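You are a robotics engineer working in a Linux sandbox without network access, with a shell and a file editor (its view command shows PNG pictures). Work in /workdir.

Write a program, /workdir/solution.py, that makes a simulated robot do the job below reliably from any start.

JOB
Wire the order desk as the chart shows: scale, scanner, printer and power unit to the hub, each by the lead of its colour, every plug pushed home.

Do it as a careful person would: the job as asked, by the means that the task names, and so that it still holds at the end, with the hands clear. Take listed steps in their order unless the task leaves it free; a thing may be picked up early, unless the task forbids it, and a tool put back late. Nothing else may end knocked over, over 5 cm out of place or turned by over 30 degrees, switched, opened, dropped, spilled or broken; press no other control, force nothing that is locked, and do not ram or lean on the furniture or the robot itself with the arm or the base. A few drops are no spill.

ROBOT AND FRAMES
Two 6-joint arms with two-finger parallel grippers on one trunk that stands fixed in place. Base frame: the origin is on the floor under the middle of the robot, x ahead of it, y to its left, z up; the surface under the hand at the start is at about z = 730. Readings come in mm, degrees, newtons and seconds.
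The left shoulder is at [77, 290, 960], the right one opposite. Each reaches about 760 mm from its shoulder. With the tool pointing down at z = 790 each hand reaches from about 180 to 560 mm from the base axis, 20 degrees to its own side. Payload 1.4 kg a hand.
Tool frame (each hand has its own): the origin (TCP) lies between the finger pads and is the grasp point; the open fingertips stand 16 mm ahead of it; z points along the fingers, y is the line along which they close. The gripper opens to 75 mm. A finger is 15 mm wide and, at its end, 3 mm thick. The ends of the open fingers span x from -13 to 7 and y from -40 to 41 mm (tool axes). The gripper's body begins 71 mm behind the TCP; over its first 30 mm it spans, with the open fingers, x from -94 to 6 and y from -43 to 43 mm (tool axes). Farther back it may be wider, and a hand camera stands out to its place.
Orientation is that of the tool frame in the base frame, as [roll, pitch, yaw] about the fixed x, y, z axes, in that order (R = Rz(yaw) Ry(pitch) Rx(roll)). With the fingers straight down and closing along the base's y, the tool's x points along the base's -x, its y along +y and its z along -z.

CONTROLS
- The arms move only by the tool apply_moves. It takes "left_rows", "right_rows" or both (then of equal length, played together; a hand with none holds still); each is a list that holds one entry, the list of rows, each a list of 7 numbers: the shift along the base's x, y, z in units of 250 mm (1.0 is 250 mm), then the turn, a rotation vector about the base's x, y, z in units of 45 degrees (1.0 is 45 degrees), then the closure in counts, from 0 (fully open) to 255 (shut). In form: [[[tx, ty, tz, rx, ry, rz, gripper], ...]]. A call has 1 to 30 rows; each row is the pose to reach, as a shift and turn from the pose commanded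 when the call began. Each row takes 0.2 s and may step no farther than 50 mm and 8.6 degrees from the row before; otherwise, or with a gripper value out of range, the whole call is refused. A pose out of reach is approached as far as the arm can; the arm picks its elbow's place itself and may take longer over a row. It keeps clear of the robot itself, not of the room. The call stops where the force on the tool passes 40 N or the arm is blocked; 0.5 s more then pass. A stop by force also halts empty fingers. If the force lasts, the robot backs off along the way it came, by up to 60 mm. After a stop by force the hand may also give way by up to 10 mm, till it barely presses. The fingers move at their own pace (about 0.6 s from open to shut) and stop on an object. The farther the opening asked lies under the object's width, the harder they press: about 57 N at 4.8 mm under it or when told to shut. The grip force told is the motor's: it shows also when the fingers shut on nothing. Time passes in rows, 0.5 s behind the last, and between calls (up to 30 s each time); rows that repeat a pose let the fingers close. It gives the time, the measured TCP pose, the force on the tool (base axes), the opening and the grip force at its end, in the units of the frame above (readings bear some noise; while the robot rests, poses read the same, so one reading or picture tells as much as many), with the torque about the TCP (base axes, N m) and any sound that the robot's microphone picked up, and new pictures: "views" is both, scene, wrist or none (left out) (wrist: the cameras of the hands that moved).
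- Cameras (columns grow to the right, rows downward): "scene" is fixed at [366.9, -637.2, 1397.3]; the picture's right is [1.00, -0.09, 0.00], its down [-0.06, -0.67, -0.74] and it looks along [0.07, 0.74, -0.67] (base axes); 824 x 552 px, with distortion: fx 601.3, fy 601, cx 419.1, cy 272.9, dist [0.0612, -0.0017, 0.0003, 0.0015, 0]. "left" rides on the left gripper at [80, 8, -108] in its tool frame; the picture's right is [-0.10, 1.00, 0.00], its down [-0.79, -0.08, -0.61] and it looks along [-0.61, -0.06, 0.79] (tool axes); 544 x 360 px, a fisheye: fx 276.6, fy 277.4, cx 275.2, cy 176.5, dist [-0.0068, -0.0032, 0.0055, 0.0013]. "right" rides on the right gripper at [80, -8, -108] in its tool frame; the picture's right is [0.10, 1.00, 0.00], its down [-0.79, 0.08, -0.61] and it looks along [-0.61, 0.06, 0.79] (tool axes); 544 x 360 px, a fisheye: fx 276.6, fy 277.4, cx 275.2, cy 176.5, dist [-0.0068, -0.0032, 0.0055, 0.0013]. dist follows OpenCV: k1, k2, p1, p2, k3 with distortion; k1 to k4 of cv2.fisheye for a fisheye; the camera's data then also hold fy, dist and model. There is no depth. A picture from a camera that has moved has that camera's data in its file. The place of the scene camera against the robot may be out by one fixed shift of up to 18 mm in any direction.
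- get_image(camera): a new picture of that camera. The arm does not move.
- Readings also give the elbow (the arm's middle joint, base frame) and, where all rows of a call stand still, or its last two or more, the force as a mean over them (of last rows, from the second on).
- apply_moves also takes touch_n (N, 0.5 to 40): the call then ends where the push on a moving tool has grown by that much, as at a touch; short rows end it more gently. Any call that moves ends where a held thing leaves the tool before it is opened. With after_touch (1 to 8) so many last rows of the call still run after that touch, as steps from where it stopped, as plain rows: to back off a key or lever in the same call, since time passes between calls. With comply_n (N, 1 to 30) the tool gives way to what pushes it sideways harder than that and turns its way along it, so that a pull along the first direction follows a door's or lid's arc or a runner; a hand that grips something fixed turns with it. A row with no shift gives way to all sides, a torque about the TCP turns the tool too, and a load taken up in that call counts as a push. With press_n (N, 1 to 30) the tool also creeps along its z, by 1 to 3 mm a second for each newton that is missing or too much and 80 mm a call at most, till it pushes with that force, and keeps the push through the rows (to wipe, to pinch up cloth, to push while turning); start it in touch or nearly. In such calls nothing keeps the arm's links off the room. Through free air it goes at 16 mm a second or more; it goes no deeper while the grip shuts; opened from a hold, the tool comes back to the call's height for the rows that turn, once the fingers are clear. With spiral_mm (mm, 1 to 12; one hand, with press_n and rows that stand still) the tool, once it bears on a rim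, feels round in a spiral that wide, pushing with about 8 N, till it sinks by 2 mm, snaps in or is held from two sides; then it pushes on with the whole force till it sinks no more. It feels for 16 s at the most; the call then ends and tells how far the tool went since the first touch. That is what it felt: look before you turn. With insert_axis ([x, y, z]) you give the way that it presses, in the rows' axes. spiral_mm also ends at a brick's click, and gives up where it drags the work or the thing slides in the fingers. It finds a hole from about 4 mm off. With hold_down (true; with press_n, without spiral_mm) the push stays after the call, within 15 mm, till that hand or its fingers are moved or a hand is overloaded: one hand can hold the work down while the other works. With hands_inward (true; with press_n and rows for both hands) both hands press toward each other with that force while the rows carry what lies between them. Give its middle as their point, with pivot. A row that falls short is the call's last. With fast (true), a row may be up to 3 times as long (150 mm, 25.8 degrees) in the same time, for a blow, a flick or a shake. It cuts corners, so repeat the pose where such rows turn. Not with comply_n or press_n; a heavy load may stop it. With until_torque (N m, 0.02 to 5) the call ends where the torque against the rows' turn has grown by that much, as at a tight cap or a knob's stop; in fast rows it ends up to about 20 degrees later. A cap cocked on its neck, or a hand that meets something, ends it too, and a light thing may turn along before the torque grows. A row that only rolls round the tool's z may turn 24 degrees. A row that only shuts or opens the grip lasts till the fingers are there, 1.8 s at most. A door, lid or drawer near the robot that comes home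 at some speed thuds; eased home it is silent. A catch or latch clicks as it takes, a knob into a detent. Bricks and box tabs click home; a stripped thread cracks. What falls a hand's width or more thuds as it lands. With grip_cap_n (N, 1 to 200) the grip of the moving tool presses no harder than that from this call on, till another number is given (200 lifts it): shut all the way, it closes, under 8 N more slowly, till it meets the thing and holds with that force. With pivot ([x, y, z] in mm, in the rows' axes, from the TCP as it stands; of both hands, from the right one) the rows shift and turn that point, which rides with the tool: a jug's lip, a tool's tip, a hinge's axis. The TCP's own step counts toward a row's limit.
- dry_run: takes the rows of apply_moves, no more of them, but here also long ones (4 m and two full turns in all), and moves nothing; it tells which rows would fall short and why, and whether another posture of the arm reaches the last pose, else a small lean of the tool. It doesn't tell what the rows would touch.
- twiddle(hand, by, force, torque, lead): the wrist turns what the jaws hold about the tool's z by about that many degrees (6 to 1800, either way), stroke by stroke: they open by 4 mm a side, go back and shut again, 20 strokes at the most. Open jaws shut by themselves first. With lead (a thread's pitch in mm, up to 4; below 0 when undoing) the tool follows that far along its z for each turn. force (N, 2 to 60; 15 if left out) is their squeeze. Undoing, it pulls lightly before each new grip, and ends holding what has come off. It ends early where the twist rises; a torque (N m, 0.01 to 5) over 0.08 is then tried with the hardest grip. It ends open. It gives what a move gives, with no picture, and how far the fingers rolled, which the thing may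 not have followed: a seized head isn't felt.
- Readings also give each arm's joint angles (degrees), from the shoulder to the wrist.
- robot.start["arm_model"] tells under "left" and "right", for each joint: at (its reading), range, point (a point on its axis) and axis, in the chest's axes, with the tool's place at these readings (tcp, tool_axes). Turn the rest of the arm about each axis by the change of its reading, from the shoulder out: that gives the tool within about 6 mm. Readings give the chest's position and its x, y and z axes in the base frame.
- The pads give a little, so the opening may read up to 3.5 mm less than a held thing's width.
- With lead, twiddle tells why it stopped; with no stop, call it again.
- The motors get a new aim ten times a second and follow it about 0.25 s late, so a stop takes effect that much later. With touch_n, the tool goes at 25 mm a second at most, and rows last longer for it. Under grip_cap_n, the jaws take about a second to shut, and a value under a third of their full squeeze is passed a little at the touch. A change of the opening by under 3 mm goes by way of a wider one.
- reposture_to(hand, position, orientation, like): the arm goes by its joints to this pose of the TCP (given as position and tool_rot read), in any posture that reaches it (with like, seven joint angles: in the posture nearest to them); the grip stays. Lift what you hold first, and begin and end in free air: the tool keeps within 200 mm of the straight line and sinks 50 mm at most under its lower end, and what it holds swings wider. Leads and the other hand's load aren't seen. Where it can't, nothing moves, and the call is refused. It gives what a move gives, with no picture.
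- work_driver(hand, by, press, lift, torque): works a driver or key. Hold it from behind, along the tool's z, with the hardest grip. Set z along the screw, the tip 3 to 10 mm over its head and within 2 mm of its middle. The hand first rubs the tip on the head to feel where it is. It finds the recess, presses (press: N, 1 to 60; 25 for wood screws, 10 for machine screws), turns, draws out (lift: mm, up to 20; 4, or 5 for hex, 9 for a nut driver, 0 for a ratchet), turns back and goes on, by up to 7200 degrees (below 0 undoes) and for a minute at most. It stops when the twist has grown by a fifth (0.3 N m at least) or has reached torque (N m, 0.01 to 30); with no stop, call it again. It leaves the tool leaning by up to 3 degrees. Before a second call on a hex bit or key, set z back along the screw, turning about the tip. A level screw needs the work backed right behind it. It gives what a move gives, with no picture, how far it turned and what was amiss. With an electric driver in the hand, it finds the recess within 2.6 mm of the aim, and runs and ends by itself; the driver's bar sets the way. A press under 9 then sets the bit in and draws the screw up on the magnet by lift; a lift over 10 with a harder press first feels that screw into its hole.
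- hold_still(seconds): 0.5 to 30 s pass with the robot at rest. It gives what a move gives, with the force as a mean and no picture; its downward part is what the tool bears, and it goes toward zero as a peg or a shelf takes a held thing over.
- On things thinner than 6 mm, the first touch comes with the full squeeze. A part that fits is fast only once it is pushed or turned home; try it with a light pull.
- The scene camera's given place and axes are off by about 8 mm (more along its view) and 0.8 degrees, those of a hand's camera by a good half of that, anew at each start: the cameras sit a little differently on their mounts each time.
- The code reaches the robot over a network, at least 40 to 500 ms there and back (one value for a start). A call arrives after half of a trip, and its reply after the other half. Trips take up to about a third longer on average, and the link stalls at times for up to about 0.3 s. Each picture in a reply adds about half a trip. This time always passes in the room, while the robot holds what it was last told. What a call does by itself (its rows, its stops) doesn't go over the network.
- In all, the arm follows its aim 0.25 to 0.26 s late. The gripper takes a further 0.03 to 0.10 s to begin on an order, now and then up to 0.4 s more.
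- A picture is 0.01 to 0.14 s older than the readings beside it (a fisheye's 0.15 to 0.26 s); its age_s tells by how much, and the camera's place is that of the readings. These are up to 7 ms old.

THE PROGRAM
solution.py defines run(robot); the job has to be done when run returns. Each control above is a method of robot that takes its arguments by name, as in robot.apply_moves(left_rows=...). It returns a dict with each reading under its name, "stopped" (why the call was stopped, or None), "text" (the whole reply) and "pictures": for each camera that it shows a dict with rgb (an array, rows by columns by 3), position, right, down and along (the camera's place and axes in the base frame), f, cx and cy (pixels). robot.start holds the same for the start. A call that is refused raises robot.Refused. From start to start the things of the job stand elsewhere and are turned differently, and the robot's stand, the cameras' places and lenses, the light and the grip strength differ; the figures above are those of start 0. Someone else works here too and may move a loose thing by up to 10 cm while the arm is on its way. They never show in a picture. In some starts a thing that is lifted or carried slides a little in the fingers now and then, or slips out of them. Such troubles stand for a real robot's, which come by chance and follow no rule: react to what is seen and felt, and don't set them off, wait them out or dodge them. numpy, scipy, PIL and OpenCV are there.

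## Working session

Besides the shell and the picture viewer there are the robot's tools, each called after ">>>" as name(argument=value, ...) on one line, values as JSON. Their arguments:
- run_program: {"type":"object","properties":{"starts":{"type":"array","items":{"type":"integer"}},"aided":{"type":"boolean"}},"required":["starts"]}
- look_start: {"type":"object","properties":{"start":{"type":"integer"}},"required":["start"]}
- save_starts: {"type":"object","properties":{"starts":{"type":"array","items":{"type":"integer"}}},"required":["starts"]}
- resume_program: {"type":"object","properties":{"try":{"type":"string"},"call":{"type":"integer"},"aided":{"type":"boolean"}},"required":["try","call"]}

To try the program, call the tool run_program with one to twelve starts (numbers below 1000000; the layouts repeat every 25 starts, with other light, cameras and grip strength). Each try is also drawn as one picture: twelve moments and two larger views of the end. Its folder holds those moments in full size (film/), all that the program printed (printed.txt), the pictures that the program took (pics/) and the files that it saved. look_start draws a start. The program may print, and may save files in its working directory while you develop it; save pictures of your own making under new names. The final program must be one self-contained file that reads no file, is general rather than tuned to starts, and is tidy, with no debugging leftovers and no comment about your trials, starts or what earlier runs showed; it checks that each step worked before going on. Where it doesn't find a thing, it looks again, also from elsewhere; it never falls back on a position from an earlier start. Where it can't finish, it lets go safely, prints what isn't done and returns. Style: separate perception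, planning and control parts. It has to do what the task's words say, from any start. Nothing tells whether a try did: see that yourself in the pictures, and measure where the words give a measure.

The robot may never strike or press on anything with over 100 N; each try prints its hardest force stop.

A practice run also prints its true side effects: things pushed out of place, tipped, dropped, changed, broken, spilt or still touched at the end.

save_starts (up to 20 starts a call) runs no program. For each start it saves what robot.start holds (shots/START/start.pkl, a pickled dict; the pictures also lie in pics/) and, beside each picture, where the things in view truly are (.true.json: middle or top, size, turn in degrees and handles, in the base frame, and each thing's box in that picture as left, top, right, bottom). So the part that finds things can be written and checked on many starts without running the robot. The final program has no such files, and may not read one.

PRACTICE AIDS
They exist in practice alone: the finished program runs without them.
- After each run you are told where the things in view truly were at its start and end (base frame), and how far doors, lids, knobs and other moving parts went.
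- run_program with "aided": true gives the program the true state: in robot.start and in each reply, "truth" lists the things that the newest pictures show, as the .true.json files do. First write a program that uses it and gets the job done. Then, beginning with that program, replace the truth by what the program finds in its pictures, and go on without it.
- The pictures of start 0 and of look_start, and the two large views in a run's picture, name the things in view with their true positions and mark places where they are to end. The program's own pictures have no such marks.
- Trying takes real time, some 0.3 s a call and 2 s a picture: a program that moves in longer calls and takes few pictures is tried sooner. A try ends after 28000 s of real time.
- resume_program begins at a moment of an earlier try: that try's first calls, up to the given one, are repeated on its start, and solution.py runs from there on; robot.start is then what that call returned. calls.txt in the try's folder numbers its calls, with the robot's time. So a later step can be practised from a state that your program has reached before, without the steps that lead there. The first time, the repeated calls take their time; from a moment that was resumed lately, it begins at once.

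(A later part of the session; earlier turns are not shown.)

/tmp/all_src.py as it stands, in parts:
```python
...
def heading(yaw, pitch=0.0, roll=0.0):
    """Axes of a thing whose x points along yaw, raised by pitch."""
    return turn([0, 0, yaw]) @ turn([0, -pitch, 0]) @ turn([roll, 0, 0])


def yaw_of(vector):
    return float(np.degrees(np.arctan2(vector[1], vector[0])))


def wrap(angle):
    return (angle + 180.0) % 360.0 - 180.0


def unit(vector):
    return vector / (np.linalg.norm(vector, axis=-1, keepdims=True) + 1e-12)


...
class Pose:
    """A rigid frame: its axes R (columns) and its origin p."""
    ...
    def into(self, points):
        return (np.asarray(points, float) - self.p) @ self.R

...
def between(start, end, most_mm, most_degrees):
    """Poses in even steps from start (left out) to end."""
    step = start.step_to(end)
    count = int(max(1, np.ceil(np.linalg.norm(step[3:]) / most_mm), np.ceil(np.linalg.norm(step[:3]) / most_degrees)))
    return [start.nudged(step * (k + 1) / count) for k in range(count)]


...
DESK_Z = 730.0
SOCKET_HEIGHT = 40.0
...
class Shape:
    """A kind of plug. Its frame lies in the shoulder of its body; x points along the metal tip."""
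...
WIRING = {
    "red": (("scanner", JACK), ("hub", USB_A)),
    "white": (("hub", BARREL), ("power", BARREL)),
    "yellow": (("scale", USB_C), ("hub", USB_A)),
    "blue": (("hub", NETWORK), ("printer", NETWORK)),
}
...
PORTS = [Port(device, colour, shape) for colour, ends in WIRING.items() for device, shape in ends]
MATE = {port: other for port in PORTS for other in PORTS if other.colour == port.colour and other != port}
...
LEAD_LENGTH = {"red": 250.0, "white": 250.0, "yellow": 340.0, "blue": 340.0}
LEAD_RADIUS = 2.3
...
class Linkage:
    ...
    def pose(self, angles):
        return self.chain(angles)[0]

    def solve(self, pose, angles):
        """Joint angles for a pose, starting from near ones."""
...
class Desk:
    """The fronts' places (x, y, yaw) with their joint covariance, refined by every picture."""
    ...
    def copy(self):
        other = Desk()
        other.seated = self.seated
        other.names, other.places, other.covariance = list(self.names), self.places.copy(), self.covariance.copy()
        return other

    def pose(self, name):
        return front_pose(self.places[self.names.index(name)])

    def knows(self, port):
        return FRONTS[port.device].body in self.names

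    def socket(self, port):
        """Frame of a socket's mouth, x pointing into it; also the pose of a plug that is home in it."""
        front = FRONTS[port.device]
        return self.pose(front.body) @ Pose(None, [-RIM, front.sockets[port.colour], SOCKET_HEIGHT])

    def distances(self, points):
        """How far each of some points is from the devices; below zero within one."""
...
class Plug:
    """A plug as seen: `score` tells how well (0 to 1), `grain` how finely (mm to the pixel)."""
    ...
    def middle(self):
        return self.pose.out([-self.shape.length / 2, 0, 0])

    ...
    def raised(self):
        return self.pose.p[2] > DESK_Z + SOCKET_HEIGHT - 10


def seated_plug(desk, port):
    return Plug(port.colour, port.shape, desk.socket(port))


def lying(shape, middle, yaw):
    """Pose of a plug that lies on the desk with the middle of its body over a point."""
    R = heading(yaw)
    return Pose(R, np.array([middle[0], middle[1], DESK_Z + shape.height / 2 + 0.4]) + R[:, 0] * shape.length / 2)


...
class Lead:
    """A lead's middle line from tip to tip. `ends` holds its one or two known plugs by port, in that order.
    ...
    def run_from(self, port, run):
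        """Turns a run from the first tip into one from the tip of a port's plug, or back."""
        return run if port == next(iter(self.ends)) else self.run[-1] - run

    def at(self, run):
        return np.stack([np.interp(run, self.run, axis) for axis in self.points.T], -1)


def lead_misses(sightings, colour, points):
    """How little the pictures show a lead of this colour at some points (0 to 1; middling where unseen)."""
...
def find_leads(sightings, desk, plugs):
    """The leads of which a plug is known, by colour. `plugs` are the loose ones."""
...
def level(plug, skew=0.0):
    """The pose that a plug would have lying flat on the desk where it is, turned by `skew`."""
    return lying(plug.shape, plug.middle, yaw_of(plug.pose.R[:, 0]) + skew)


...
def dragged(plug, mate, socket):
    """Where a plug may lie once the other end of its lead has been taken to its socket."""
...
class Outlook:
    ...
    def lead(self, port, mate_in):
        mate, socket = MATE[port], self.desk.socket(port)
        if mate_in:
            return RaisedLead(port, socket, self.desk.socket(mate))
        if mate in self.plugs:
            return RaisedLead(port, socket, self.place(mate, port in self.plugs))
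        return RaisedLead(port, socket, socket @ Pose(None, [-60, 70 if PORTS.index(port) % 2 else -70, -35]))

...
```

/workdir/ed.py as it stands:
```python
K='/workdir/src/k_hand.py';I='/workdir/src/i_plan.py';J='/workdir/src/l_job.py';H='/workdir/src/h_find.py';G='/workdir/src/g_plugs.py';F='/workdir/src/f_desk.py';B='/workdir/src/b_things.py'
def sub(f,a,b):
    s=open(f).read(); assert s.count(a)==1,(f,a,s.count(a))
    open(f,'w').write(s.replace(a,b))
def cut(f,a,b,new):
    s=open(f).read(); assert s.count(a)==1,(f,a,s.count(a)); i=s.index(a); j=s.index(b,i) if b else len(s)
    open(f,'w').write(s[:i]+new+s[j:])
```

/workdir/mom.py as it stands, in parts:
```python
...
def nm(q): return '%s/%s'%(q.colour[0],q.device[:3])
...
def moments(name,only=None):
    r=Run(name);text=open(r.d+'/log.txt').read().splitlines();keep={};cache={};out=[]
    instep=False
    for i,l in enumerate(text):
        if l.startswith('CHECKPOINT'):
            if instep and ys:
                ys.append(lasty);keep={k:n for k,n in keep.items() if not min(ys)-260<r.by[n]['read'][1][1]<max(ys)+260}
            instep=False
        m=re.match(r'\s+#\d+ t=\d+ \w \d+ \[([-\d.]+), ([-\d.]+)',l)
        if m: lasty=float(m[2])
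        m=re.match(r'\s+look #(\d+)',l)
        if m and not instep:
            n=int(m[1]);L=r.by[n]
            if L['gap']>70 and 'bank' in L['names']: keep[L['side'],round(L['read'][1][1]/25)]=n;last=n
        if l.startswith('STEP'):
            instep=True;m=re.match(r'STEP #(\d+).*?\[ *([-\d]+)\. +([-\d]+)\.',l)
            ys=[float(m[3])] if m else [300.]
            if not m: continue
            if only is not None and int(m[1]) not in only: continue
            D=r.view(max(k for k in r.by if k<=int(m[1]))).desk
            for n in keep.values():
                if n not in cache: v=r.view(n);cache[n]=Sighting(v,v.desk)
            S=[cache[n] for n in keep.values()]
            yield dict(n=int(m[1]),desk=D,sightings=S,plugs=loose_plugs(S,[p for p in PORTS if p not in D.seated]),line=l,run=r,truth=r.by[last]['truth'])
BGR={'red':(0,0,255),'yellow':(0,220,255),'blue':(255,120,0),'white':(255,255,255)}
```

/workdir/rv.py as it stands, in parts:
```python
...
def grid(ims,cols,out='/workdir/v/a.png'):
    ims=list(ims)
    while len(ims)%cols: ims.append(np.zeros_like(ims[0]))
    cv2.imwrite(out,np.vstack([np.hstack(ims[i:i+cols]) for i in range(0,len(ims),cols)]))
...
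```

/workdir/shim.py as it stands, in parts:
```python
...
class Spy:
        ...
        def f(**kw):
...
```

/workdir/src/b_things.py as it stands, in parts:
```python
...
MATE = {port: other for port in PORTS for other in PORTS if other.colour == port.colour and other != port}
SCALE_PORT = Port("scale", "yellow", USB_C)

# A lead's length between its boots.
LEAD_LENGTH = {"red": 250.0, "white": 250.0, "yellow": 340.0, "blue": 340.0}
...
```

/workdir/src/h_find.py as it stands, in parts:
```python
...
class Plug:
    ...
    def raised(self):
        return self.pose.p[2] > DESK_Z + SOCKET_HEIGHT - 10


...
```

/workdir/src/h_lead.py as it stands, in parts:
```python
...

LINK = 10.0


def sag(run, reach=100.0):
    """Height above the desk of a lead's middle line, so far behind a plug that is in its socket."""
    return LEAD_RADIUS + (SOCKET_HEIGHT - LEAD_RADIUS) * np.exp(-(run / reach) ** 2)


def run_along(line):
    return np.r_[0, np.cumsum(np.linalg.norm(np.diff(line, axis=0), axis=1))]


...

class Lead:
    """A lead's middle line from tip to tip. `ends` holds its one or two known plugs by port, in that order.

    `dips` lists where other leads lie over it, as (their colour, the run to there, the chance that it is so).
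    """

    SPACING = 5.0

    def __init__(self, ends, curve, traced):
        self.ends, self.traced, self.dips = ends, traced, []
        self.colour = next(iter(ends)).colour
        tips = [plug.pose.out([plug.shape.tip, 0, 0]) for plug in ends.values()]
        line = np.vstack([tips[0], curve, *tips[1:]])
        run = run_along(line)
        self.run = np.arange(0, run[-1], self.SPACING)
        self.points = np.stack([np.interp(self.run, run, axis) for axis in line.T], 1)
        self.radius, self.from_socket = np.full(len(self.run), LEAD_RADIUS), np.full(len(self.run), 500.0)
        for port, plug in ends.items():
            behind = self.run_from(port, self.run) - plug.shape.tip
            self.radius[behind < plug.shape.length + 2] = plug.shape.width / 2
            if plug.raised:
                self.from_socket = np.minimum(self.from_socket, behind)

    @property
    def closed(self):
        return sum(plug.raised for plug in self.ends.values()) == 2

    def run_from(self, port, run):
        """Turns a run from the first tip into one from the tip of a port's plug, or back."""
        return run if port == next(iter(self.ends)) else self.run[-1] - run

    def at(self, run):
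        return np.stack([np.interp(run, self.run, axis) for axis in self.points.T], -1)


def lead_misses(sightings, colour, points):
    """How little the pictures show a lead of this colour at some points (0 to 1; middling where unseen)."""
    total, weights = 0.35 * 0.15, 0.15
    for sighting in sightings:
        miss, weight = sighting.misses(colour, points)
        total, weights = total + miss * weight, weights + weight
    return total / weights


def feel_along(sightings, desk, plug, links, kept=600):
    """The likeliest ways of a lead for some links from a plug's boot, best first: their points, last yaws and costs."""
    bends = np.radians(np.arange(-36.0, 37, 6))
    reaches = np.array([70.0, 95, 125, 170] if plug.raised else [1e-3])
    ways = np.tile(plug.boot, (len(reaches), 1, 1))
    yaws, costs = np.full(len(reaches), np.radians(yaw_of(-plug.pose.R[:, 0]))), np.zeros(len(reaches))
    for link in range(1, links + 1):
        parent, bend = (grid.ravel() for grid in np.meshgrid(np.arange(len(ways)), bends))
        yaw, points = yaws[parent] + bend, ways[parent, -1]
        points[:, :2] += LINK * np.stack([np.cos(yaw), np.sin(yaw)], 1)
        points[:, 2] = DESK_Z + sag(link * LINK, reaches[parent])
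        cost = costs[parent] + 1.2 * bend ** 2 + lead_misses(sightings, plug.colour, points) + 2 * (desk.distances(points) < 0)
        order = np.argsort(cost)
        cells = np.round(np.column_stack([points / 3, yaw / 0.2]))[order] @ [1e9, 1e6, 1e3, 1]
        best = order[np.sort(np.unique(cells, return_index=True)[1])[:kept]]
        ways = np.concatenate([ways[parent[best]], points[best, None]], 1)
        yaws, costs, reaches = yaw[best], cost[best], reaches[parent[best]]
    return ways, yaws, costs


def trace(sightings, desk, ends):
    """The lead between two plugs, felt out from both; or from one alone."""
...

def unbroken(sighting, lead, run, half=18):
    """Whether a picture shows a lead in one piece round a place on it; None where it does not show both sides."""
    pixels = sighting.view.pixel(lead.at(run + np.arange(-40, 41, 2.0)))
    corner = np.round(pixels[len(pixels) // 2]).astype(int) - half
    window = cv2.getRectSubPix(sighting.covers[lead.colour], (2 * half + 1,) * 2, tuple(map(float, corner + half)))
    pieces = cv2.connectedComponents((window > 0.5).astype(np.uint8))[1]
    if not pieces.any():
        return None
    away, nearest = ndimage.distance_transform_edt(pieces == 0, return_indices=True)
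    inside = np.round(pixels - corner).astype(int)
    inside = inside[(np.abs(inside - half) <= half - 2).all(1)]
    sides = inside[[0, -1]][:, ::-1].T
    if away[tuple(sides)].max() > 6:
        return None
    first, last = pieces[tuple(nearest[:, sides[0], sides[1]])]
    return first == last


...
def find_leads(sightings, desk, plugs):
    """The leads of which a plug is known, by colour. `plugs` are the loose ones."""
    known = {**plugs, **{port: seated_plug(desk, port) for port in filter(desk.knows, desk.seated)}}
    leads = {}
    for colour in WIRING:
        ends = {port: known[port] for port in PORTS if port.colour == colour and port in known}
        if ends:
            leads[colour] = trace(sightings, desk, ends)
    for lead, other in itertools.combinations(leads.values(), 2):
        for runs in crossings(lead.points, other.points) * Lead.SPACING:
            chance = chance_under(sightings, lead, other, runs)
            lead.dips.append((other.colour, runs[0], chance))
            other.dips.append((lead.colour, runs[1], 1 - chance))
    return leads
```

View /workdir/v/a.png

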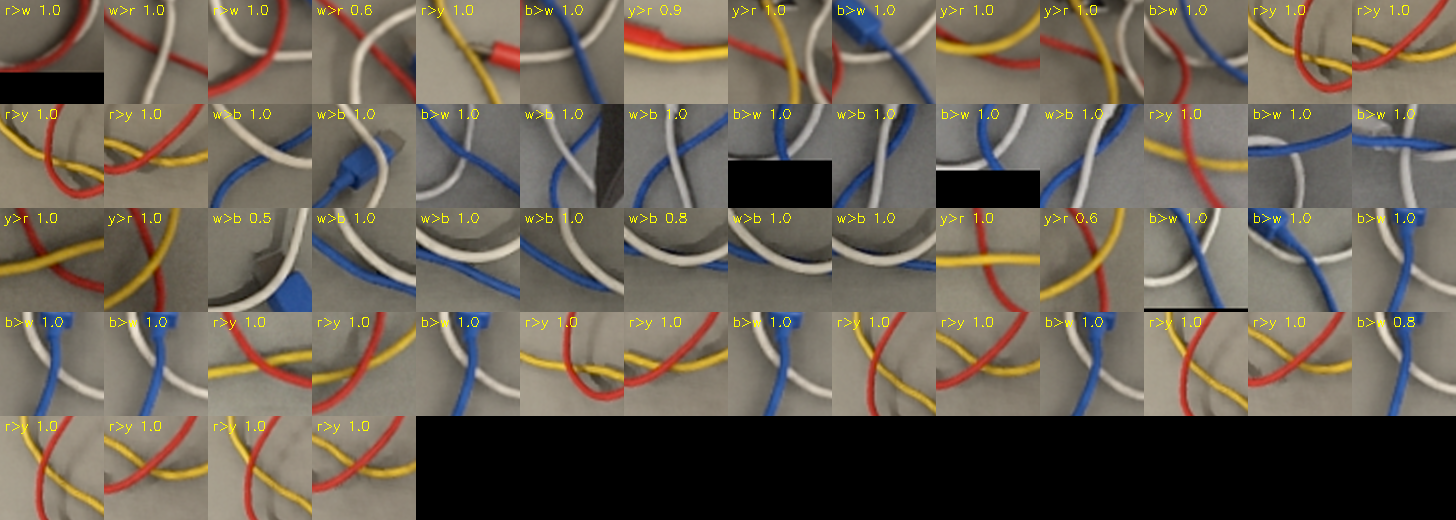

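```bash
cd /workdir && nproc && free -g | head -2 && cat > /tmp/ds.py <<'E'
import os
os.environ['OMP_NUM_THREADS']='1';os.environ['OPENBLAS_NUM_THREADS']='1'
exec(open('/workdir/mom.py').read())
cv2.setNumThreads(1)
import sys
from multiprocessing import Pool
def one(name):
    out=[]
    for m in moments(name):
        D=m['desk'];C=find_leads(m['sightings'],D,m['plugs'])
        out.append(dict(run=name,n=m['n'],line=m['line'],desk=(D.names,D.places,[PORTS.index(p) for p in D.seated]),
          plugs={PORTS.index(q):(p.pose.R,p.pose.p,p.score) for q,p in m['plugs'].items()},
          leads={c:dict(ends=[PORTS.index(q) for q in L.ends],points=L.points,dips=L.dips,miss=lead_misses(m['sightings'],c,L.points)) for c,L in C.items()}))
    return out
names=[os.path.basename(d) for a in sys.argv[2:] for d in sorted(glob.glob('/workdir/runs/%s_start*'%a))]
with Pool(int(os.cpu_count())) as p: R=p.map(one,names,1)
pickle.dump(R,open(sys.argv[1],'wb'));print(sum(map(len,R)))
E
time python /tmp/ds.py /workdir/moments.pkl 022 023 024
```

```text
2
               total        used        free      shared  buff/cache   available
Mem:               3           0           3           0           0           3
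349
real	5m57.030s
user	10m56.794s
sys	0m9.125s
```

```bash
cd /workdir && cat > cal_lead.py <<'E'
exec(open('/workdir/mom.py').read())
R=pickle.load(open('/workdir/moments.pkl','rb'))
def state(m):
    D=Desk();D.names,D.places=list(m['desk'][0]),m['desk'][1];D.seated={PORTS[i] for i in m['desk'][2]}
    plugs={PORTS[i]:Plug(PORTS[i].colour,PORTS[i].shape,Pose(a,b),s) for i,(a,b,s) in m['plugs'].items()}
    known={**plugs,**{p:seated_plug(D,p) for p in D.seated if D.knows(p)}};leads={}
    for c,l in m['leads'].items():
        ends={PORTS[i]:known[PORTS[i]] for i in l['ends']}
        L=Lead(ends,l['points'][1:-1] if len(ends)==2 else l['points'][1:],True);L.dips=l['dips'];L.miss=l['miss'];leads[c]=L
    return D,plugs,leads
NM={nm(p):p for p in PORTS}
T=[]
for run in R:
    for a,b in zip(run,run[1:]):
        w=a['line'].split();kind,p=w[4],NM[w[5]]
        A,B=state(a),state(b)
        if kind=='plug' and p in B[0].seated and p in A[1] and len(A[2][p.colour].ends)==2 and len(B[2][p.colour].ends)==2 and A[0].knows(p):
            T.append((a['run'][-2:],a['n'],p,A,B))
FIRST=[t for t in T if MATE[t[2]] in t[3][1] and MATE[t[2]] in t[4][1]];SECOND=[t for t in T if MATE[t[2]] in t[3][0].seated and MATE[t[2]] in t[4][0].seated]
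E
cat > /tmp/c1.py <<'E'
exec(open('/workdir/cal_lead.py').read())
print(len(FIRST),len(SECOND))
E_=[]
for r,n,p,A,B in FIRST:
    m=MATE[p];P=dragged(A[1][m],A[1][p],A[0].socket(p));Q=B[1][m];mid=P.out([-m.shape.length/2,0,0])
    E_.append([LEAD_LENGTH[p.colour],np.linalg.norm((Q.middle-A[1][m].middle)[:2]),np.linalg.norm((Q.middle-mid)[:2]),abs(wrap(yaw_of(Q.pose.R[:,0])-yaw_of(A[1][m].pose.R[:,0]))),abs(wrap(yaw_of(Q.pose.R[:,0])-yaw_of(P.R[:,0])))])
E_=np.array(E_)
for L in(250,340): print(L,(E_[:,0]==L).sum(),'moved, err, turned, err: mean',E_[E_[:,0]==L,1:].mean(0),'p90',np.percentile(E_[E_[:,0]==L,1:],90,axis=0))
im=np.full((700,1500,3),90,np.uint8)
for k,S in enumerate((SECOND,FIRST)):
  for r,n,p,A,B in S:
    b=B[0].pose('bank').p;f=lambda P:np.stack([750-(P[...,1]-b[1])*1.6,15+350*k+(b[0]-P[...,0])*(1.6 if k==0 else 1.2)],-1).round().astype(np.int32)
    if k==0 or p.colour in('red','white'): cv2.polylines(im,[f(B[2][p.colour].points)],False,BGR[p.colour],1,cv2.LINE_AA)
cv2.imwrite('/workdir/v/a.png',im)
E
python /tmp/c1.py
```

```text
103 85
250 52 moved, err, turned, err: mean [23.53 20.61 23.43 12.61] p90 [49.34 40.32 47.35 27.96]
340 51 moved, err, turned, err: mean [20.8  13.3  32.45 13.02] p90 [54.34 26.85 62.46 33.01]
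```

View /workdir/v/a.png

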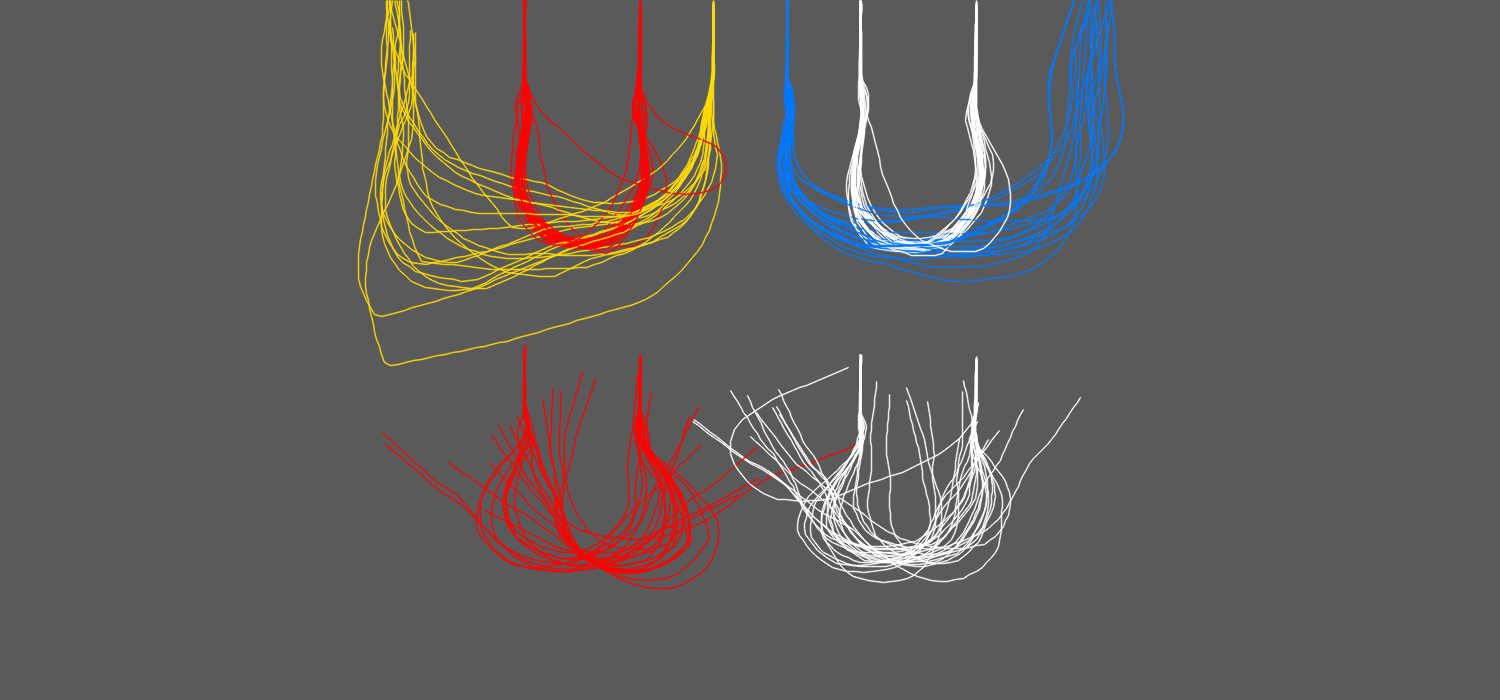

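```bash
cd /workdir && cat > /tmp/c2.py <<'E'
import os
os.environ['OMP_NUM_THREADS']='1';os.environ['OPENBLAS_NUM_THREADS']='1'
exec(open('/workdir/cal_lead.py').read())
from scipy.optimize import minimize
import time
def pulled(lead,port,way,par,n=12,inc=3):
    mu,mup,free,keep,free2,curl=par
    plug,mate=lead.ends[port],lead.ends[MATE[port]]
    r0=plug.shape.tip+plug.shape.length+10;r1=lead.run[-1]-(mate.shape.tip+mate.shape.length+10)
    X=np.vstack([lead.at(lead.run_from(port,np.linspace(r0,r1,n+1))),mate.pose.p])[:,:2]
    d=np.diff(X,axis=0);ln=np.linalg.norm(d,axis=1);th=np.unwrap(np.r_[np.radians(yaw_of(-plug.pose.R[:,0])),np.arctan2(d[:,1],d[:,0])])
    ln[:n]=LEAD_LENGTH[port.colour]/n*0.97 if False else ln[:n]
    run=np.cumsum(ln);bend0=np.diff(th);rest=keep*bend0+curl*np.sign(bend0.sum())*np.pi/(n+1)
    K=20/ln[0]*np.ones(n+1);K[0]*=2;K[-1]*=2
    a=th[1:];th0=th[0];p0=X[0];Dm=np.eye(n+1)-np.eye(n+1,k=-1);H0=Dm.T@(K[:,None]*Dm);tri=np.tril(np.ones((n+1,n+1)))
    P=X[1:]
    for (q,yaw,fr) in way:
        yaw=th0+np.radians(wrap(yaw+180-np.degrees(th0)));fr=free if fr else free2
        for k in range(1,inc+1):
            p=p0+(q-p0)*k/inc;t=th0+(yaw-th0)*k/inc
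            w=mu*ln/20*np.clip((run-fr)/40+.5,0,1);w[-2:]+=mup*np.array([.4,.6])
            for it in range(8):
                v=np.stack([np.cos(a),np.sin(a)],1)*ln[:,None];Y=p+np.cumsum(v,0);e=Y-P
                ww=w/np.sqrt((e**2).sum(1)+(4. if it else 100.))
                Jx,Jy=tri*-v[:,1],tri*v[:,0];b=np.diff(np.r_[t,a])-rest
                a=a-np.linalg.solve(H0+Jx.T@(ww[:,None]*Jx)+Jy.T@(ww[:,None]*Jy),Dm.T@(K*b)+Jx.T@(ww*e[:,0])+Jy.T@(ww*e[:,1]))
            P=p+np.cumsum(np.stack([np.cos(a),np.sin(a)],1)*ln[:,None],0)
        p0,th0=q,yaw
    u=np.array([np.cos(a[-1]),np.sin(a[-1])])
    return P[-1]-u*mate.shape.length/2,np.degrees(a[-1]),P
def errs(par,S=FIRST):
    E=[]
    for r,n,p,A,B in S:
        s=A[0].socket(p);rig=p.shape.length+10;y=yaw_of(s.R[:,0])
        mid,yaw,P=pulled(A[2][p.colour],p,[(s.out([-rig-50,0,0])[:2],y,1),(s.out([-rig,0,0])[:2],y,0)],par)
        Q=B[1][MATE[p]];E.append([LEAD_LENGTH[p.colour],np.linalg.norm(mid-Q.middle[:2]),abs(wrap(yaw-yaw_of(Q.pose.R[:,0])))])
    return np.array(E)
def un(x): return [np.exp(x[0]),np.exp(x[1]),x[2]*100,x[3],x[4]*100,x[5]]
def f(x): E=errs(un(x));return np.sqrt(E[:,1]**2*1+(E[:,2]*.7)**2+25).mean()
x=np.array([-7,-5.5,1.3,.3,1.0,.3]);t=time.time();print(f(x),time.time()-t)
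r=minimize(f,x,method='Nelder-Mead',options=dict(maxfev=260,initial_simplex=np.vstack([x,x+np.diag([1,1,.4,.4,.4,.4])])))
print(r.fun,[round(v,5) for v in un(r.x)]);E_=errs(un(r.x))
for L in(250,340): print(L,E_[E_[:,0]==L,1:].mean(0),'med',np.median(E_[E_[:,0]==L,1:],0),'p90',np.percentile(E_[E_[:,0]==L,1:],90,axis=0))
E
time python /tmp/c2.py
```

```text
27.19660720430025 0.940772294998169
12.473652795650416 [np.float64(0.00021), np.float64(0.00252), np.float64(151.14129), np.float64(1.02539), np.float64(117.96727), np.float64(0.00959)]
250 [9.1  4.94] med [4.74 3.05] p90 [23.43  8.08]
340 [8.5  7.51] med [5.17 3.73] p90 [21.28 19.76]
real	1m23.125s
user	1m16.076s
sys	0m0.265s
```

```bash
cd /workdir && cat > /tmp/c3.py <<'E'
exec(open('/workdir/cal_lead.py').read())
im=np.full((420,1500,3),90,np.uint8)
for k,c in enumerate(WIRING):
    Bd=[];Ls=[]
    for run in R:
        D,plugs,leads=state(run[0]);L=leads.get(c)
        if L is None or len(L.ends)<2 or L.dips: continue
        a,b=L.ends.values();r0=a.shape.tip+a.shape.length+10;r1=L.run[-1]-(b.shape.tip+b.shape.length+10)
        X=np.vstack([a.pose.p,L.at(np.linspace(r0,r1,13)),b.pose.p])[:,:2];d=np.diff(X,axis=0);Bd.append(np.degrees(np.diff(np.unwrap(np.arctan2(d[:,1],d[:,0])))));Ls.append(r1-r0)
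        F_=Pose(heading(yaw_of(a.pose.R[:,0]+b.pose.R[:,0])),(a.boot+b.boot)/2);P=F_.into(L.points)
        for q,m in zip(P,L.miss): cv2.circle(im,(int(190+375*k-q[1]*1.7),int(110-q[0]*1.7)),1,BGR[c] if m<.25 else (0,0,0),-1)
    print(c,len(Bd),np.median(Ls).round(),np.median(Bd,0).round(0))
cv2.imwrite('/workdir/v/a.png',im)
E
python /tmp/c3.py
```

```text
red 19 266.0 [  2. -11.   3.  18.  28.  35.  27.  40.  22.  22.   5. -10.   1.]
white 19 268.0 [  2.  -8.   0.  14.  29.  40.  26.  38.  22.  23.   5. -11.  -0.]
yellow 22 359.0 [ 1. -8. 29. 21. 20. 16.  6.  9. 27. 32. 23. -4. -0.]
blue 22 363.0 [  2. -11.  30.  30.  20.  13.   5.  16.  23.  31.  22.  -3.  -1.]
```

View /workdir/v/a.png

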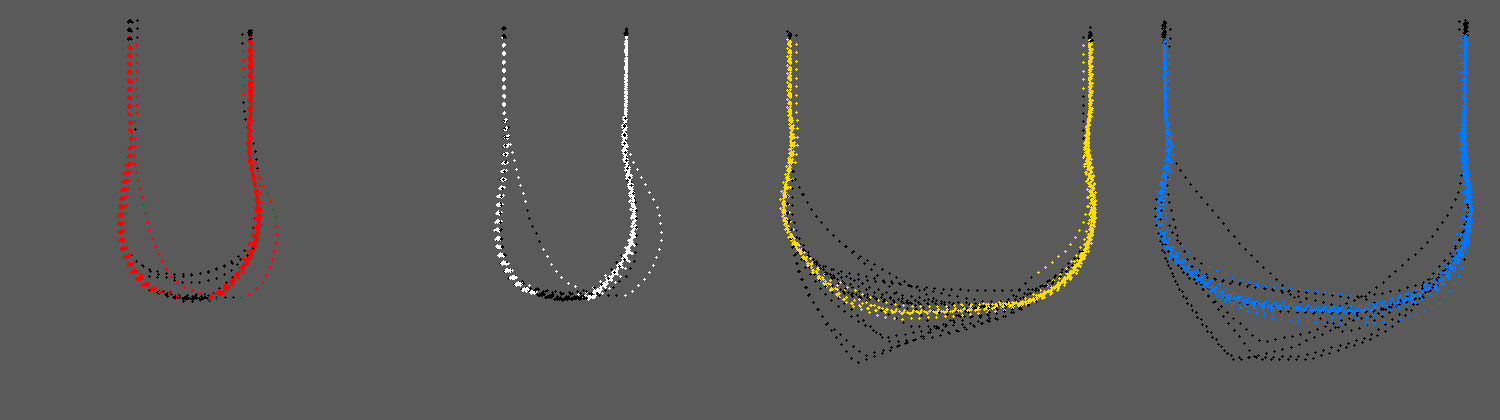

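```bash
cd /workdir && python - <<'E'
import numpy as np
for L,b in((266,[1,-10,3,19,26,33,36,33,26,19,3,-10,1]),(360,[1,-7,26,29,22,14,10,14,22,29,26,-7,1])):
    a=np.radians(np.cumsum(b))[:-1];print(sum(b),(np.sin(a)*L/12).sum(),np.cumsum(np.cos(a)*L/12).max())
E
python - <<'E'
from ed import *
D='/workdir/src/h_lead.py'
cut(B,'''# A lead's length between its boots.''','''LEAD_RADIUS''','''# A lead's length between its boots, and its bends at rest: at both boots and at eleven even places between them.
LEAD_LENGTH = {"red": 266.0, "white": 266.0, "yellow": 360.0, "blue": 360.0}
SHORT_BENDS = np.radians([1, -10, 3, 19, 26, 33, 36, 33, 26, 19, 3, -10, 1])
LONG_BENDS = np.radians([1, -7, 26, 29, 22, 14, 10, 14, 22, 29, 26, -7, 1])
REST_BENDS = {"red": SHORT_BENDS, "white": SHORT_BENDS, "yellow": LONG_BENDS, "blue": LONG_BENDS}
''')
sub(B,'''SCALE_PORT =''','''ENDS = {colour: [port for port in PORTS if port.colour == colour] for colour in WIRING}
SCALE_PORT =''')
sub(D,'''LINK = 10.0


''','')
cut(D,'class Lead:','def lead_misses','''class Lead:
    """A lead's middle line from tip to tip: from the plug for its left port, along `curve`, to the other plug.

    `dips` lists its crossings with other leads, as (their colour, the run to there, the chance that it is the lower).
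    """

    SPACING = 5.0

    def __init__(self, plugs, curve, dips=None):
        self.colour, self.curve = plugs[0].colour, curve
        self.ends = dict(zip(ENDS[self.colour], plugs))
        self.foreseen, self.dips = dips is not None, dips or []
        line = np.vstack([plugs[0].tip, curve, plugs[1].tip])
        run = run_along(line)
        self.run = np.arange(0, run[-1], self.SPACING)
        self.points = np.stack([np.interp(self.run, run, axis) for axis in line.T], 1)
        self.radius, self.from_socket = np.full(len(self.run), LEAD_RADIUS), np.full(len(self.run), 500.0)
        for port, plug in self.ends.items():
            behind = self.run_from(port, self.run) - plug.shape.tip
            self.radius[(behind > -2) & (behind < plug.shape.length + 2)] = plug.shape.width / 2
            if plug.raised:
                self.from_socket = np.minimum(self.from_socket, behind)

    @property
    def loose_ports(self):
        return [port for port, plug in self.ends.items() if not plug.raised]

    def run_from(self, port, run):
        """Turns a run from the first tip into one from the tip of a port's plug, or back."""
        return run if port == ENDS[self.colour][0] else self.run[-1] - run

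    def at(self, run):
        return np.stack([np.interp(run, self.run, axis) for axis in self.points.T], -1)


''')
cut(D,'def feel_along','def unbroken','''def feel_along(sightings, desk, port, plug, links, kept=600):
    """The likeliest ways of a lead from a plug's boot, in links of a 24th of it: their points, last yaws and costs."""
    length, rest = LEAD_LENGTH[port.colour] / 24, REST_BENDS[port.colour] * (0.5 if port == ENDS[port.colour][0] else -0.5)
    bends = np.radians(np.arange(-40.0, 41, 5))
    reaches = np.array([70.0, 95, 125, 170] if plug.raised else [1e-3])
    ways = np.tile(plug.boot, (len(reaches), 1, 1))
    yaws, costs = np.full(len(reaches), np.radians(yaw_of(-plug.pose.R[:, 0]))), np.zeros(len(reaches))
    for link in range(links):
        parent, bend = (grid.ravel() for grid in np.meshgrid(np.arange(len(ways)), bends))
        yaw, points = yaws[parent] + bend, ways[parent, -1]
        points[:, :2] += length * np.stack([np.cos(yaw), np.sin(yaw)], 1)
        points[:, 2] = DESK_Z + sag((link + 1) * length, reaches[parent])
        cost = (costs[parent] + 1.5 * (bend - np.interp(link / 2, range(len(rest)), rest)) ** 2
                + lead_misses(sightings, port.colour, points) + 2 * (desk.distances(points) < 0))
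        order = np.argsort(cost)
        cells = np.round(np.column_stack([points / 3, yaw / 0.2]))[order] @ [1e9, 1e6, 1e3, 1]
        best = order[np.sort(np.unique(cells, return_index=True)[1])[:kept]]
        ways = np.concatenate([ways[parent[best]], points[best, None]], 1)
        yaws, costs, reaches = yaw[best], cost[best], reaches[parent[best]]
    return ways, yaws, costs


def trace_between(sightings, desk, ends):
    """The lead between its two plugs, felt out from both."""
    (out, out_yaws, out_costs), (back, back_yaws, back_costs) = (feel_along(sightings, desk, *end, 12) for end in ends.items())
    apart = np.linalg.norm((out[:, None, -1] - back[None, :, -1]) * [1, 1, 0.5], axis=-1)
    kink = np.radians(wrap(np.degrees(out_yaws[:, None] - back_yaws) + 180))
    first, second = np.unravel_index(np.argmin(out_costs[:, None] + back_costs + apart / 8 + 1.5 * kink ** 2), apart.shape)
    joint = (out[first, -1] + back[second, -1]) / 2
    return Lead(list(ends.values()), np.vstack([out[first, :-1], joint, back[second, -2::-1]]))


def trace_from(sightings, desk, port, plug):
    """The lead from its one known plug. The other plug is guessed, and has no score."""
    curve, shape = feel_along(sightings, desk, port, plug, 24)[0][0], MATE[port].shape
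    way = unit(curve[-1] - curve[-2])
    guess = Plug(port.colour, shape, lying(shape, curve[-1] + way * (Shape.BOOT + shape.length / 2), yaw_of(way)), score=0.0)
    return Lead([plug, guess], curve) if port == ENDS[port.colour][0] else Lead([guess, plug], curve[::-1])


''')
sub(D,'''    for colour in WIRING:
        ends = {port: known[port] for port in PORTS if port.colour == colour and port in known}
        if ends:
            leads[colour] = trace(sightings, desk, ends)
''','''    for colour, ports in ENDS.items():
        ends = {port: known[port] for port in ports if port in known}
        if ends:
            leads[colour] = trace_between(sightings, desk, ends) if len(ends) == 2 else trace_from(sightings, desk, *ends.popitem())
''')
sub(H,'''    @property
    def boot(self):''','''    @property
    def tip(self):
        return self.pose.out([self.shape.tip, 0, 0])

    @property
    def boot(self):''')
E
cat > src/i_lead.py <<'E'


# ======================================================================================
# Planning: what a lead does when it is moved
# ======================================================================================

class Chain:
    """A lead seen from above, as a springy chain that rubs on the desk. Its first and last links are the plugs."""

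    RUB, PLUG_RUB = 1.0e-5, 2.5e-3
    CARRIED, HELD_UP, SKIMMED = 150.0, 118.0, 50.0

    def __init__(self, lead):
        self.lead, self.plugs = lead, list(lead.ends.values())
        self.nodes = np.vstack([self.plugs[0].pose.p, lead.curve[::len(lead.curve) // 12], self.plugs[1].pose.p])[:, :2]
        links = np.diff(self.nodes, axis=0)
        self.lengths, self.yaws = np.linalg.norm(links, axis=1), np.unwrap(np.arctan2(links[:, 1], links[:, 0]))
        self.run = run_along(self.nodes)
        self.rest = REST_BENDS[lead.colour] * np.sign(self.yaws[-1] - self.yaws[0] + 0.5)
        self.stiffness = np.r_[2, np.ones(11), 2] * 240 / LEAD_LENGTH[lead.colour]
        self.rub = np.r_[np.array([0.6, 0.4]) * self.PLUG_RUB, self.RUB * self.lengths[2:-1], np.array([0.4, 0.6]) * self.PLUG_RUB]
        self.raised = {link: plug.raised for link, plug in zip((0, 13), self.plugs)}

    def apart(self, link):
        """How far each node is from a link, along the lead."""
        return np.maximum(np.maximum(self.run[link] - self.run, self.run - self.run[link + 1]), 0)

    def settle(self, pins, aloft):
        """Finds the new rest. `pins` gives the nodes of held links, `aloft` how far from these the lead is off the desk."""
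        rub, wanted = self.rub.copy(), self.nodes.copy()
        for link, free in aloft.items():
            rub *= np.clip((self.apart(link) - free) / 40 + 0.5, 0, 1)
        pinned = np.zeros(15, bool)
        for link, nodes in pins.items():
            wanted[link:link + 2], pinned[link:link + 2] = nodes, True
        bend = np.diff(np.eye(16)[2:], axis=0)
        springs, x = bend.T * self.stiffness, np.r_[self.nodes[0], self.yaws]
        for softness in (100.0, *[4.0] * 7, None):
            links = self.lengths * np.stack([np.cos(x[2:]), np.sin(x[2:])])
            nodes = x[:2] + np.vstack([np.zeros(2), np.cumsum(links.T, 0)])
            if softness is None:
                break
            miss = nodes - wanted
            weights = np.tile(np.where(pinned, 0.1, rub / np.sqrt((miss ** 2).sum(1) + softness)), 2)
            jacobian = np.hstack([np.repeat(np.eye(2), 15, 0), np.vstack([np.tri(15, 14, -1) * way for way in (-links[1], links[0])])])
            x = x - np.linalg.solve(springs @ bend + jacobian.T * weights @ jacobian,
                                    springs @ (bend @ x - self.rest) + jacobian.T @ (weights * miss.T.ravel()))
        self.nodes, self.yaws = nodes, x[2:]

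    def take(self, link, start, goals, aloft):
        """Moves a link with a frame from `start` through some goals, the lead being off the desk as `aloft` tells for each."""
        self.raised[link] = False
        fixed = {end: self.nodes[end:end + 2] for end, raised in self.raised.items() if raised}
        held = start.into(np.column_stack([self.nodes[link:link + 2], [start.p[2]] * 2]))
        for goal, free in zip(goals, aloft):
            for pose in between(start, goal, 35, 30):
                self.settle({**fixed, link: pose.out(held)[:, :2]}, {**dict.fromkeys(fixed, self.HELD_UP), link: free})
            start = goal
        self.raised[link] = start.p[2] > DESK_Z + SOCKET_HEIGHT - 10
        if not self.raised[link]:
            self.settle(fixed, dict.fromkeys(fixed, self.HELD_UP))

    def outcome(self):
        heights, plugs = np.full(15, LEAD_RADIUS), []
        for link, plug, (shoulder, boot) in zip((0, 13), self.plugs, (self.nodes[:2], self.nodes[:-3:-1])):
            pose = lying(plug.shape, shoulder - unit(shoulder - boot) * plug.shape.length / 2, yaw_of(shoulder - boot))
            if self.raised[link]:
                pose.p[2], heights = DESK_Z + SOCKET_HEIGHT, np.maximum(heights, sag(self.apart(link)))
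            plugs.append(replace(plug, pose=pose))
        return Lead(plugs, np.column_stack([self.nodes, DESK_Z + heights])[1:-1], self.lead.dips)


def with_plug_at(lead, port, goal):
    """A lead as it will lie once a port's plug has been carried to a socket or laid down at a spot."""
    chain, plug = Chain(lead), lead.ends[port]
    if goal.p[2] > DESK_Z + SOCKET_HEIGHT - 10:
        goals, aloft = [goal @ Pose(None, [-50, 0, 0]), goal], [Chain.CARRIED, Chain.HELD_UP]
    else:
        goals, aloft = [goal], [Chain.CARRIED]
    chain.take(13 * ENDS[lead.colour].index(port), level(plug), goals, aloft)
    return chain.outcome()
E
sed -i 's/^def one(name):/def one(name):/; s/leads={c:dict(ends=\[PORTS.index(q) for q in L.ends\],points=L.points,/leads={c:dict(ends=[(p.pose.R,p.pose.p,p.score) for p in L.ends.values()],curve=L.curve,/' /tmp/ds.py && cp /tmp/ds.py ds.py && time python ds.py /workdir/moments.pkl 022 023 024
```

```text
180 69.24057316527599 111.77743276350253
180 177.08201642454802 120.08535412517685
349
real	6m14.907s
user	11m27.112s
sys	0m13.204s
```

```bash
cd /workdir && cat > cal_lead.py <<'E'
exec(open('/workdir/mom.py').read())
R=pickle.load(open('/workdir/moments.pkl','rb'))
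def state(m):
    D=Desk();D.names,D.places=list(m['desk'][0]),m['desk'][1];D.seated={PORTS[i] for i in m['desk'][2]};leads={}
    for c,l in m['leads'].items():
        L=Lead([Plug(c,q.shape,Pose(a,b),s) for q,(a,b,s) in zip(ENDS[c],l['ends'])],l['curve']);L.dips=l['dips'];L.miss=l['miss'];leads[c]=L
    return D,leads
NM={nm(p):p for p in PORTS}
def transitions():
  T=[]
  for run in R:
    for a,b in zip(run,run[1:]):
        w=a['line'].split();kind,p=w[4],NM[w[5]]
        (DA,A),(DB,B)=state(a),state(b);c=p.colour
        if c not in A or c not in B or not DA.knows(p) or min(q.score for L in(A[c],B[c]) for q in L.ends.values())==0: continue
        if kind=='plug' and p in DB.seated: T.append(('second' if MATE[p] in DA.seated else 'first',a['run'][-2:],a['n'],p,A[c],B[c],DA.socket(p)))
        if kind in('move','unplug') and p not in DB.seated:
            s=np.array(re.search(r'SPOT \[(.*?)\]',a['line'])[1].split(),float);g=Pose(DA.socket(p).R,s)
            if np.linalg.norm(B[c].ends[p].pose.p-s)<30: T.append(('move',a['run'][-2:],a['n'],p,A[c],B[c],g))
  return T
E
cat > /tmp/c4.py <<'E'
import os
os.environ['OMP_NUM_THREADS']='1';os.environ['OPENBLAS_NUM_THREADS']='1'
exec(open('/workdir/cal_lead.py').read())
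from scipy.optimize import minimize
import time
T=transitions()
def errs(T):
    E=[]
    for k,r,n,p,A,B,g in T:
        L=with_plug_at(A,p,g);m=MATE[p];ok=B.miss<.25
        d=np.linalg.norm(B.points[ok,None,:2]-L.points[None,:,:2],axis=-1).min(1) if ok.any() else np.zeros(1)
        E.append([np.linalg.norm((L.ends[m].middle-B.ends[m].middle)[:2]),abs(wrap(yaw_of(L.ends[m].pose.R[:,0])-yaw_of(B.ends[m].pose.R[:,0]))),d.mean(),d.max(),np.linalg.norm((L.ends[p].middle-B.ends[p].middle)[:2])])
    return np.array(E)
def setp(x): Chain.RUB,Chain.PLUG_RUB,Chain.CARRIED,Chain.HELD_UP=np.exp(x[0]),np.exp(x[1]),x[2]*100,x[3]*100
T1=[t for t in T if t[0]!='second']
def f(x): setp(x);E=errs(T1);return np.sqrt(E[:,0]**2+(E[:,1]*.7)**2+E[:,2]**2*2+25).mean()
def rep():
    E=errs(T)
    for k in('first','second','move'):
        e=E[[t[0]==k for t in T]];print(k,len(e),'mean',e.mean(0),'med',np.median(e,0),'p90',np.percentile(e,90,axis=0))
x=np.array([np.log(1e-5),np.log(2.5e-3),1.5,1.18]);t=time.time();print(f(x),time.time()-t,len(T1));rep()
r=minimize(f,x,method='Nelder-Mead',options=dict(maxfev=110,initial_simplex=np.vstack([x,x+np.diag([1,.5,.3,.3])])))
setp(r.x);print(r.fun,Chain.RUB,Chain.PLUG_RUB,Chain.CARRIED,Chain.HELD_UP);rep()
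E
time python /tmp/c4.py
```

```text
14.835215114925825 0.3637266159057617 146
first 103 mean [ 7.76  5.93  5.56 12.75  0.2 ] med [4.3  2.33 4.46 8.83 0.16] p90 [21.4  11.65  9.67 24.98  0.43]
second 85 mean [0.08 0.04 3.88 9.35 0.12] med [0.07 0.03 2.35 4.83 0.09] p90 [ 0.15  0.1  10.13 23.43  0.29]
move 43 mean [ 5.38  3.12  8.05 19.79 10.33] med [ 0.1   0.19  4.97 11.14  3.45] p90 [18.11  2.22 19.79 44.63 19.77]
14.507852078861987 7.286996496202985e-06 0.0026470178969402497 24.000636505941113 155.05776886934603
first 103 mean [ 7.58  5.72  5.25 12.12  0.2 ] med [4.27 2.22 3.56 7.29 0.16] p90 [19.82 12.19  9.92 26.83  0.43]
second 85 mean [0.08 0.05 3.84 9.23 0.12] med [0.07 0.03 2.43 5.15 0.08] p90 [ 0.15  0.11 10.04 23.73  0.29]
move 43 mean [ 5.44  3.07  7.83 19.76  9.59] med [ 0.1   0.19  5.01 10.13  3.33] p90 [17.09  1.65 19.55 47.41 20.35]
real	0m40.358s
user	0m40.286s
sys	0m0.040s
```

```bash
cd /workdir && cat > src/i_lead.py <<'E'


# ======================================================================================
# Planning: what a lead does when it is moved
# ======================================================================================

class Chain:
    """A lead seen from above, as a springy chain that rubs on the desk. Its first and last links are the plugs."""

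    LINKS = 14
    RUB, PLUG_RUB = 2.0e-6, 2.6e-3

    def __init__(self, lead):
        self.lead, self.plugs = lead, list(lead.ends.values())
        self.nodes = np.vstack([self.plugs[0].pose.p, lead.curve[::len(lead.curve) // 12], self.plugs[1].pose.p])[:, :2]
        links = np.diff(self.nodes, axis=0)
        self.lengths, self.yaws = np.linalg.norm(links, axis=1), np.unwrap(np.arctan2(links[:, 1], links[:, 0]))
        self.rest = REST_BENDS[lead.colour] * np.sign(self.yaws[-1] - self.yaws[0] + 0.5)
        self.stiffness = np.r_[2, np.ones(11), 2] * 240 / LEAD_LENGTH[lead.colour]
        self.rub = np.r_[np.array([0.6, 0.4]) * self.PLUG_RUB, self.RUB * self.lengths[2:-1], np.array([0.4, 0.6]) * self.PLUG_RUB]
        self.seated = {link for link, plug in zip((0, self.LINKS - 1), self.plugs) if plug.raised}

    def settle(self, held):
        """Finds the new rest, with the links in `held` at their given nodes and the seated plugs where they are."""
        wanted, pinned = self.nodes.copy(), np.zeros(len(self.nodes), bool)
        for link in self.seated | held.keys():
            wanted[link:link + 2], pinned[link:link + 2] = held.get(link, self.nodes[link:link + 2]), True
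        x = np.r_[self.nodes[0], self.yaws]
        bend, behind = np.diff(np.eye(len(x))[2:], axis=0), np.tri(self.LINKS + 1, self.LINKS, -1)
        springs = bend.T * self.stiffness
        for softness in (100.0, *[4.0] * 8):
            self.yaws, links = x[2:], self.lengths * np.stack([np.cos(x[2:]), np.sin(x[2:])])
            self.nodes = x[:2] + behind @ links.T
            miss = self.nodes - wanted
            weights = np.tile(np.where(pinned, 0.1, self.rub / np.sqrt((miss ** 2).sum(1) + softness)), 2)
            jacobian = np.hstack([np.repeat(np.eye(2), len(miss), 0), np.vstack([-behind * links[1], behind * links[0]])])
            x = x - np.linalg.solve(springs @ bend + jacobian.T * weights @ jacobian,
                                    springs @ (bend @ x - self.rest) + jacobian.T @ (weights * miss.T.ravel()))

    def take(self, link, *frames):
        """Moves a link along with a frame, from the first of its poses to the last, and lets go of it."""
        held = frames[0].into(np.column_stack([self.nodes[link:link + 2], [frames[0].p[2]] * 2]))
        for start, goal in zip(frames, frames[1:]):
            for pose in between(start, goal, 35, 30):
                self.settle({link: pose.out(held)[:, :2]})
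        self.seated = self.seated | {link} if is_raised(frames[-1]) else self.seated - {link}
        self.settle({})
        return self.outcome()

    def outcome(self):
        heights, plugs, run = np.full(len(self.nodes), LEAD_RADIUS), [], run_along(self.nodes)
        for link, plug, (shoulder, boot) in zip((0, self.LINKS - 1), self.plugs, (self.nodes[:2], self.nodes[:-3:-1])):
            pose = lying(plug.shape, shoulder - unit(shoulder - boot) * plug.shape.length / 2, yaw_of(shoulder - boot))
            if link in self.seated:
                pose.p[2] = DESK_Z + SOCKET_HEIGHT
                heights = np.maximum(heights, sag(run - run[max(link, 1)]))
            plugs.append(replace(plug, pose=pose))
        return Lead(plugs, np.column_stack([self.nodes, DESK_Z + heights])[1:-1], self.lead.dips)


def with_plug_at(lead, port, goal):
    """A lead as it will lie once a port's plug has been put into a socket or laid down at a spot."""
    goals = [goal @ Pose(None, [-50, 0, 0]), goal] if is_raised(goal) else [goal]
    return Chain(lead).take((Chain.LINKS - 1) * ENDS[lead.colour].index(port), level(lead.ends[port]), *goals)
E
python - <<'E'
from ed import *
sub(H,'''        return self.pose.p[2] > DESK_Z + SOCKET_HEIGHT - 10
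''','''        return is_raised(self.pose)


def is_raised(pose):
    """Whether a plug with this pose is in a socket rather than on the desk."""
    return pose.p[2] > DESK_Z + SOCKET_HEIGHT - 10
''')
s=open('/tmp/c4.py').read()
s=s.replace("Chain.RUB,Chain.PLUG_RUB,Chain.CARRIED,Chain.HELD_UP=np.exp(x[0]),np.exp(x[1]),x[2]*100,x[3]*100","Chain.RUB,Chain.PLUG_RUB=np.exp(x)").replace("x=np.array([np.log(1e-5),np.log(2.5e-3),1.5,1.18])","x=np.log([2e-6,2.6e-3])").replace("[1,.5,.3,.3]","[1,.5]").replace(",Chain.CARRIED,Chain.HELD_UP","").replace('maxfev=110','maxfev=40')
open('/tmp/c4.py','w').write(s)
E
python /tmp/c4.py
```

```text
16.413659395872184 0.37866640090942383 146
first 103 mean [10.03  7.55  6.16 14.34  0.2 ] med [6.62 3.61 3.92 9.17 0.16] p90 [22.28 18.94 11.18 31.26  0.43]
second 85 mean [0.09 0.25 3.78 9.1  0.12] med [0.08 0.16 2.35 5.05 0.09] p90 [ 0.16  0.55 10.14 23.39  0.28]
move 43 mean [ 4.81  3.93  8.08 20.87  7.88] med [ 0.1   0.43  5.6  13.32  4.39] p90 [17.83  9.4  19.78 49.97 21.45]
14.667763275603628 7.247743535989942e-06 0.002890575533053189
first 103 mean [ 7.86  6.1   5.27 12.15  0.2 ] med [4.43 2.66 3.54 7.59 0.16] p90 [19.86 12.9  10.03 26.8   0.44]
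second 85 mean [0.09 0.29 3.82 9.16 0.12] med [0.08 0.21 2.26 4.83 0.09] p90 [ 0.16  0.66 10.06 23.64  0.28]
move 43 mean [ 5.57  3.29  7.8  19.48  9.45] med [ 0.1   0.47  4.92 10.79  3.53] p90 [19.15  1.98 19.24 45.32 19.01]
```

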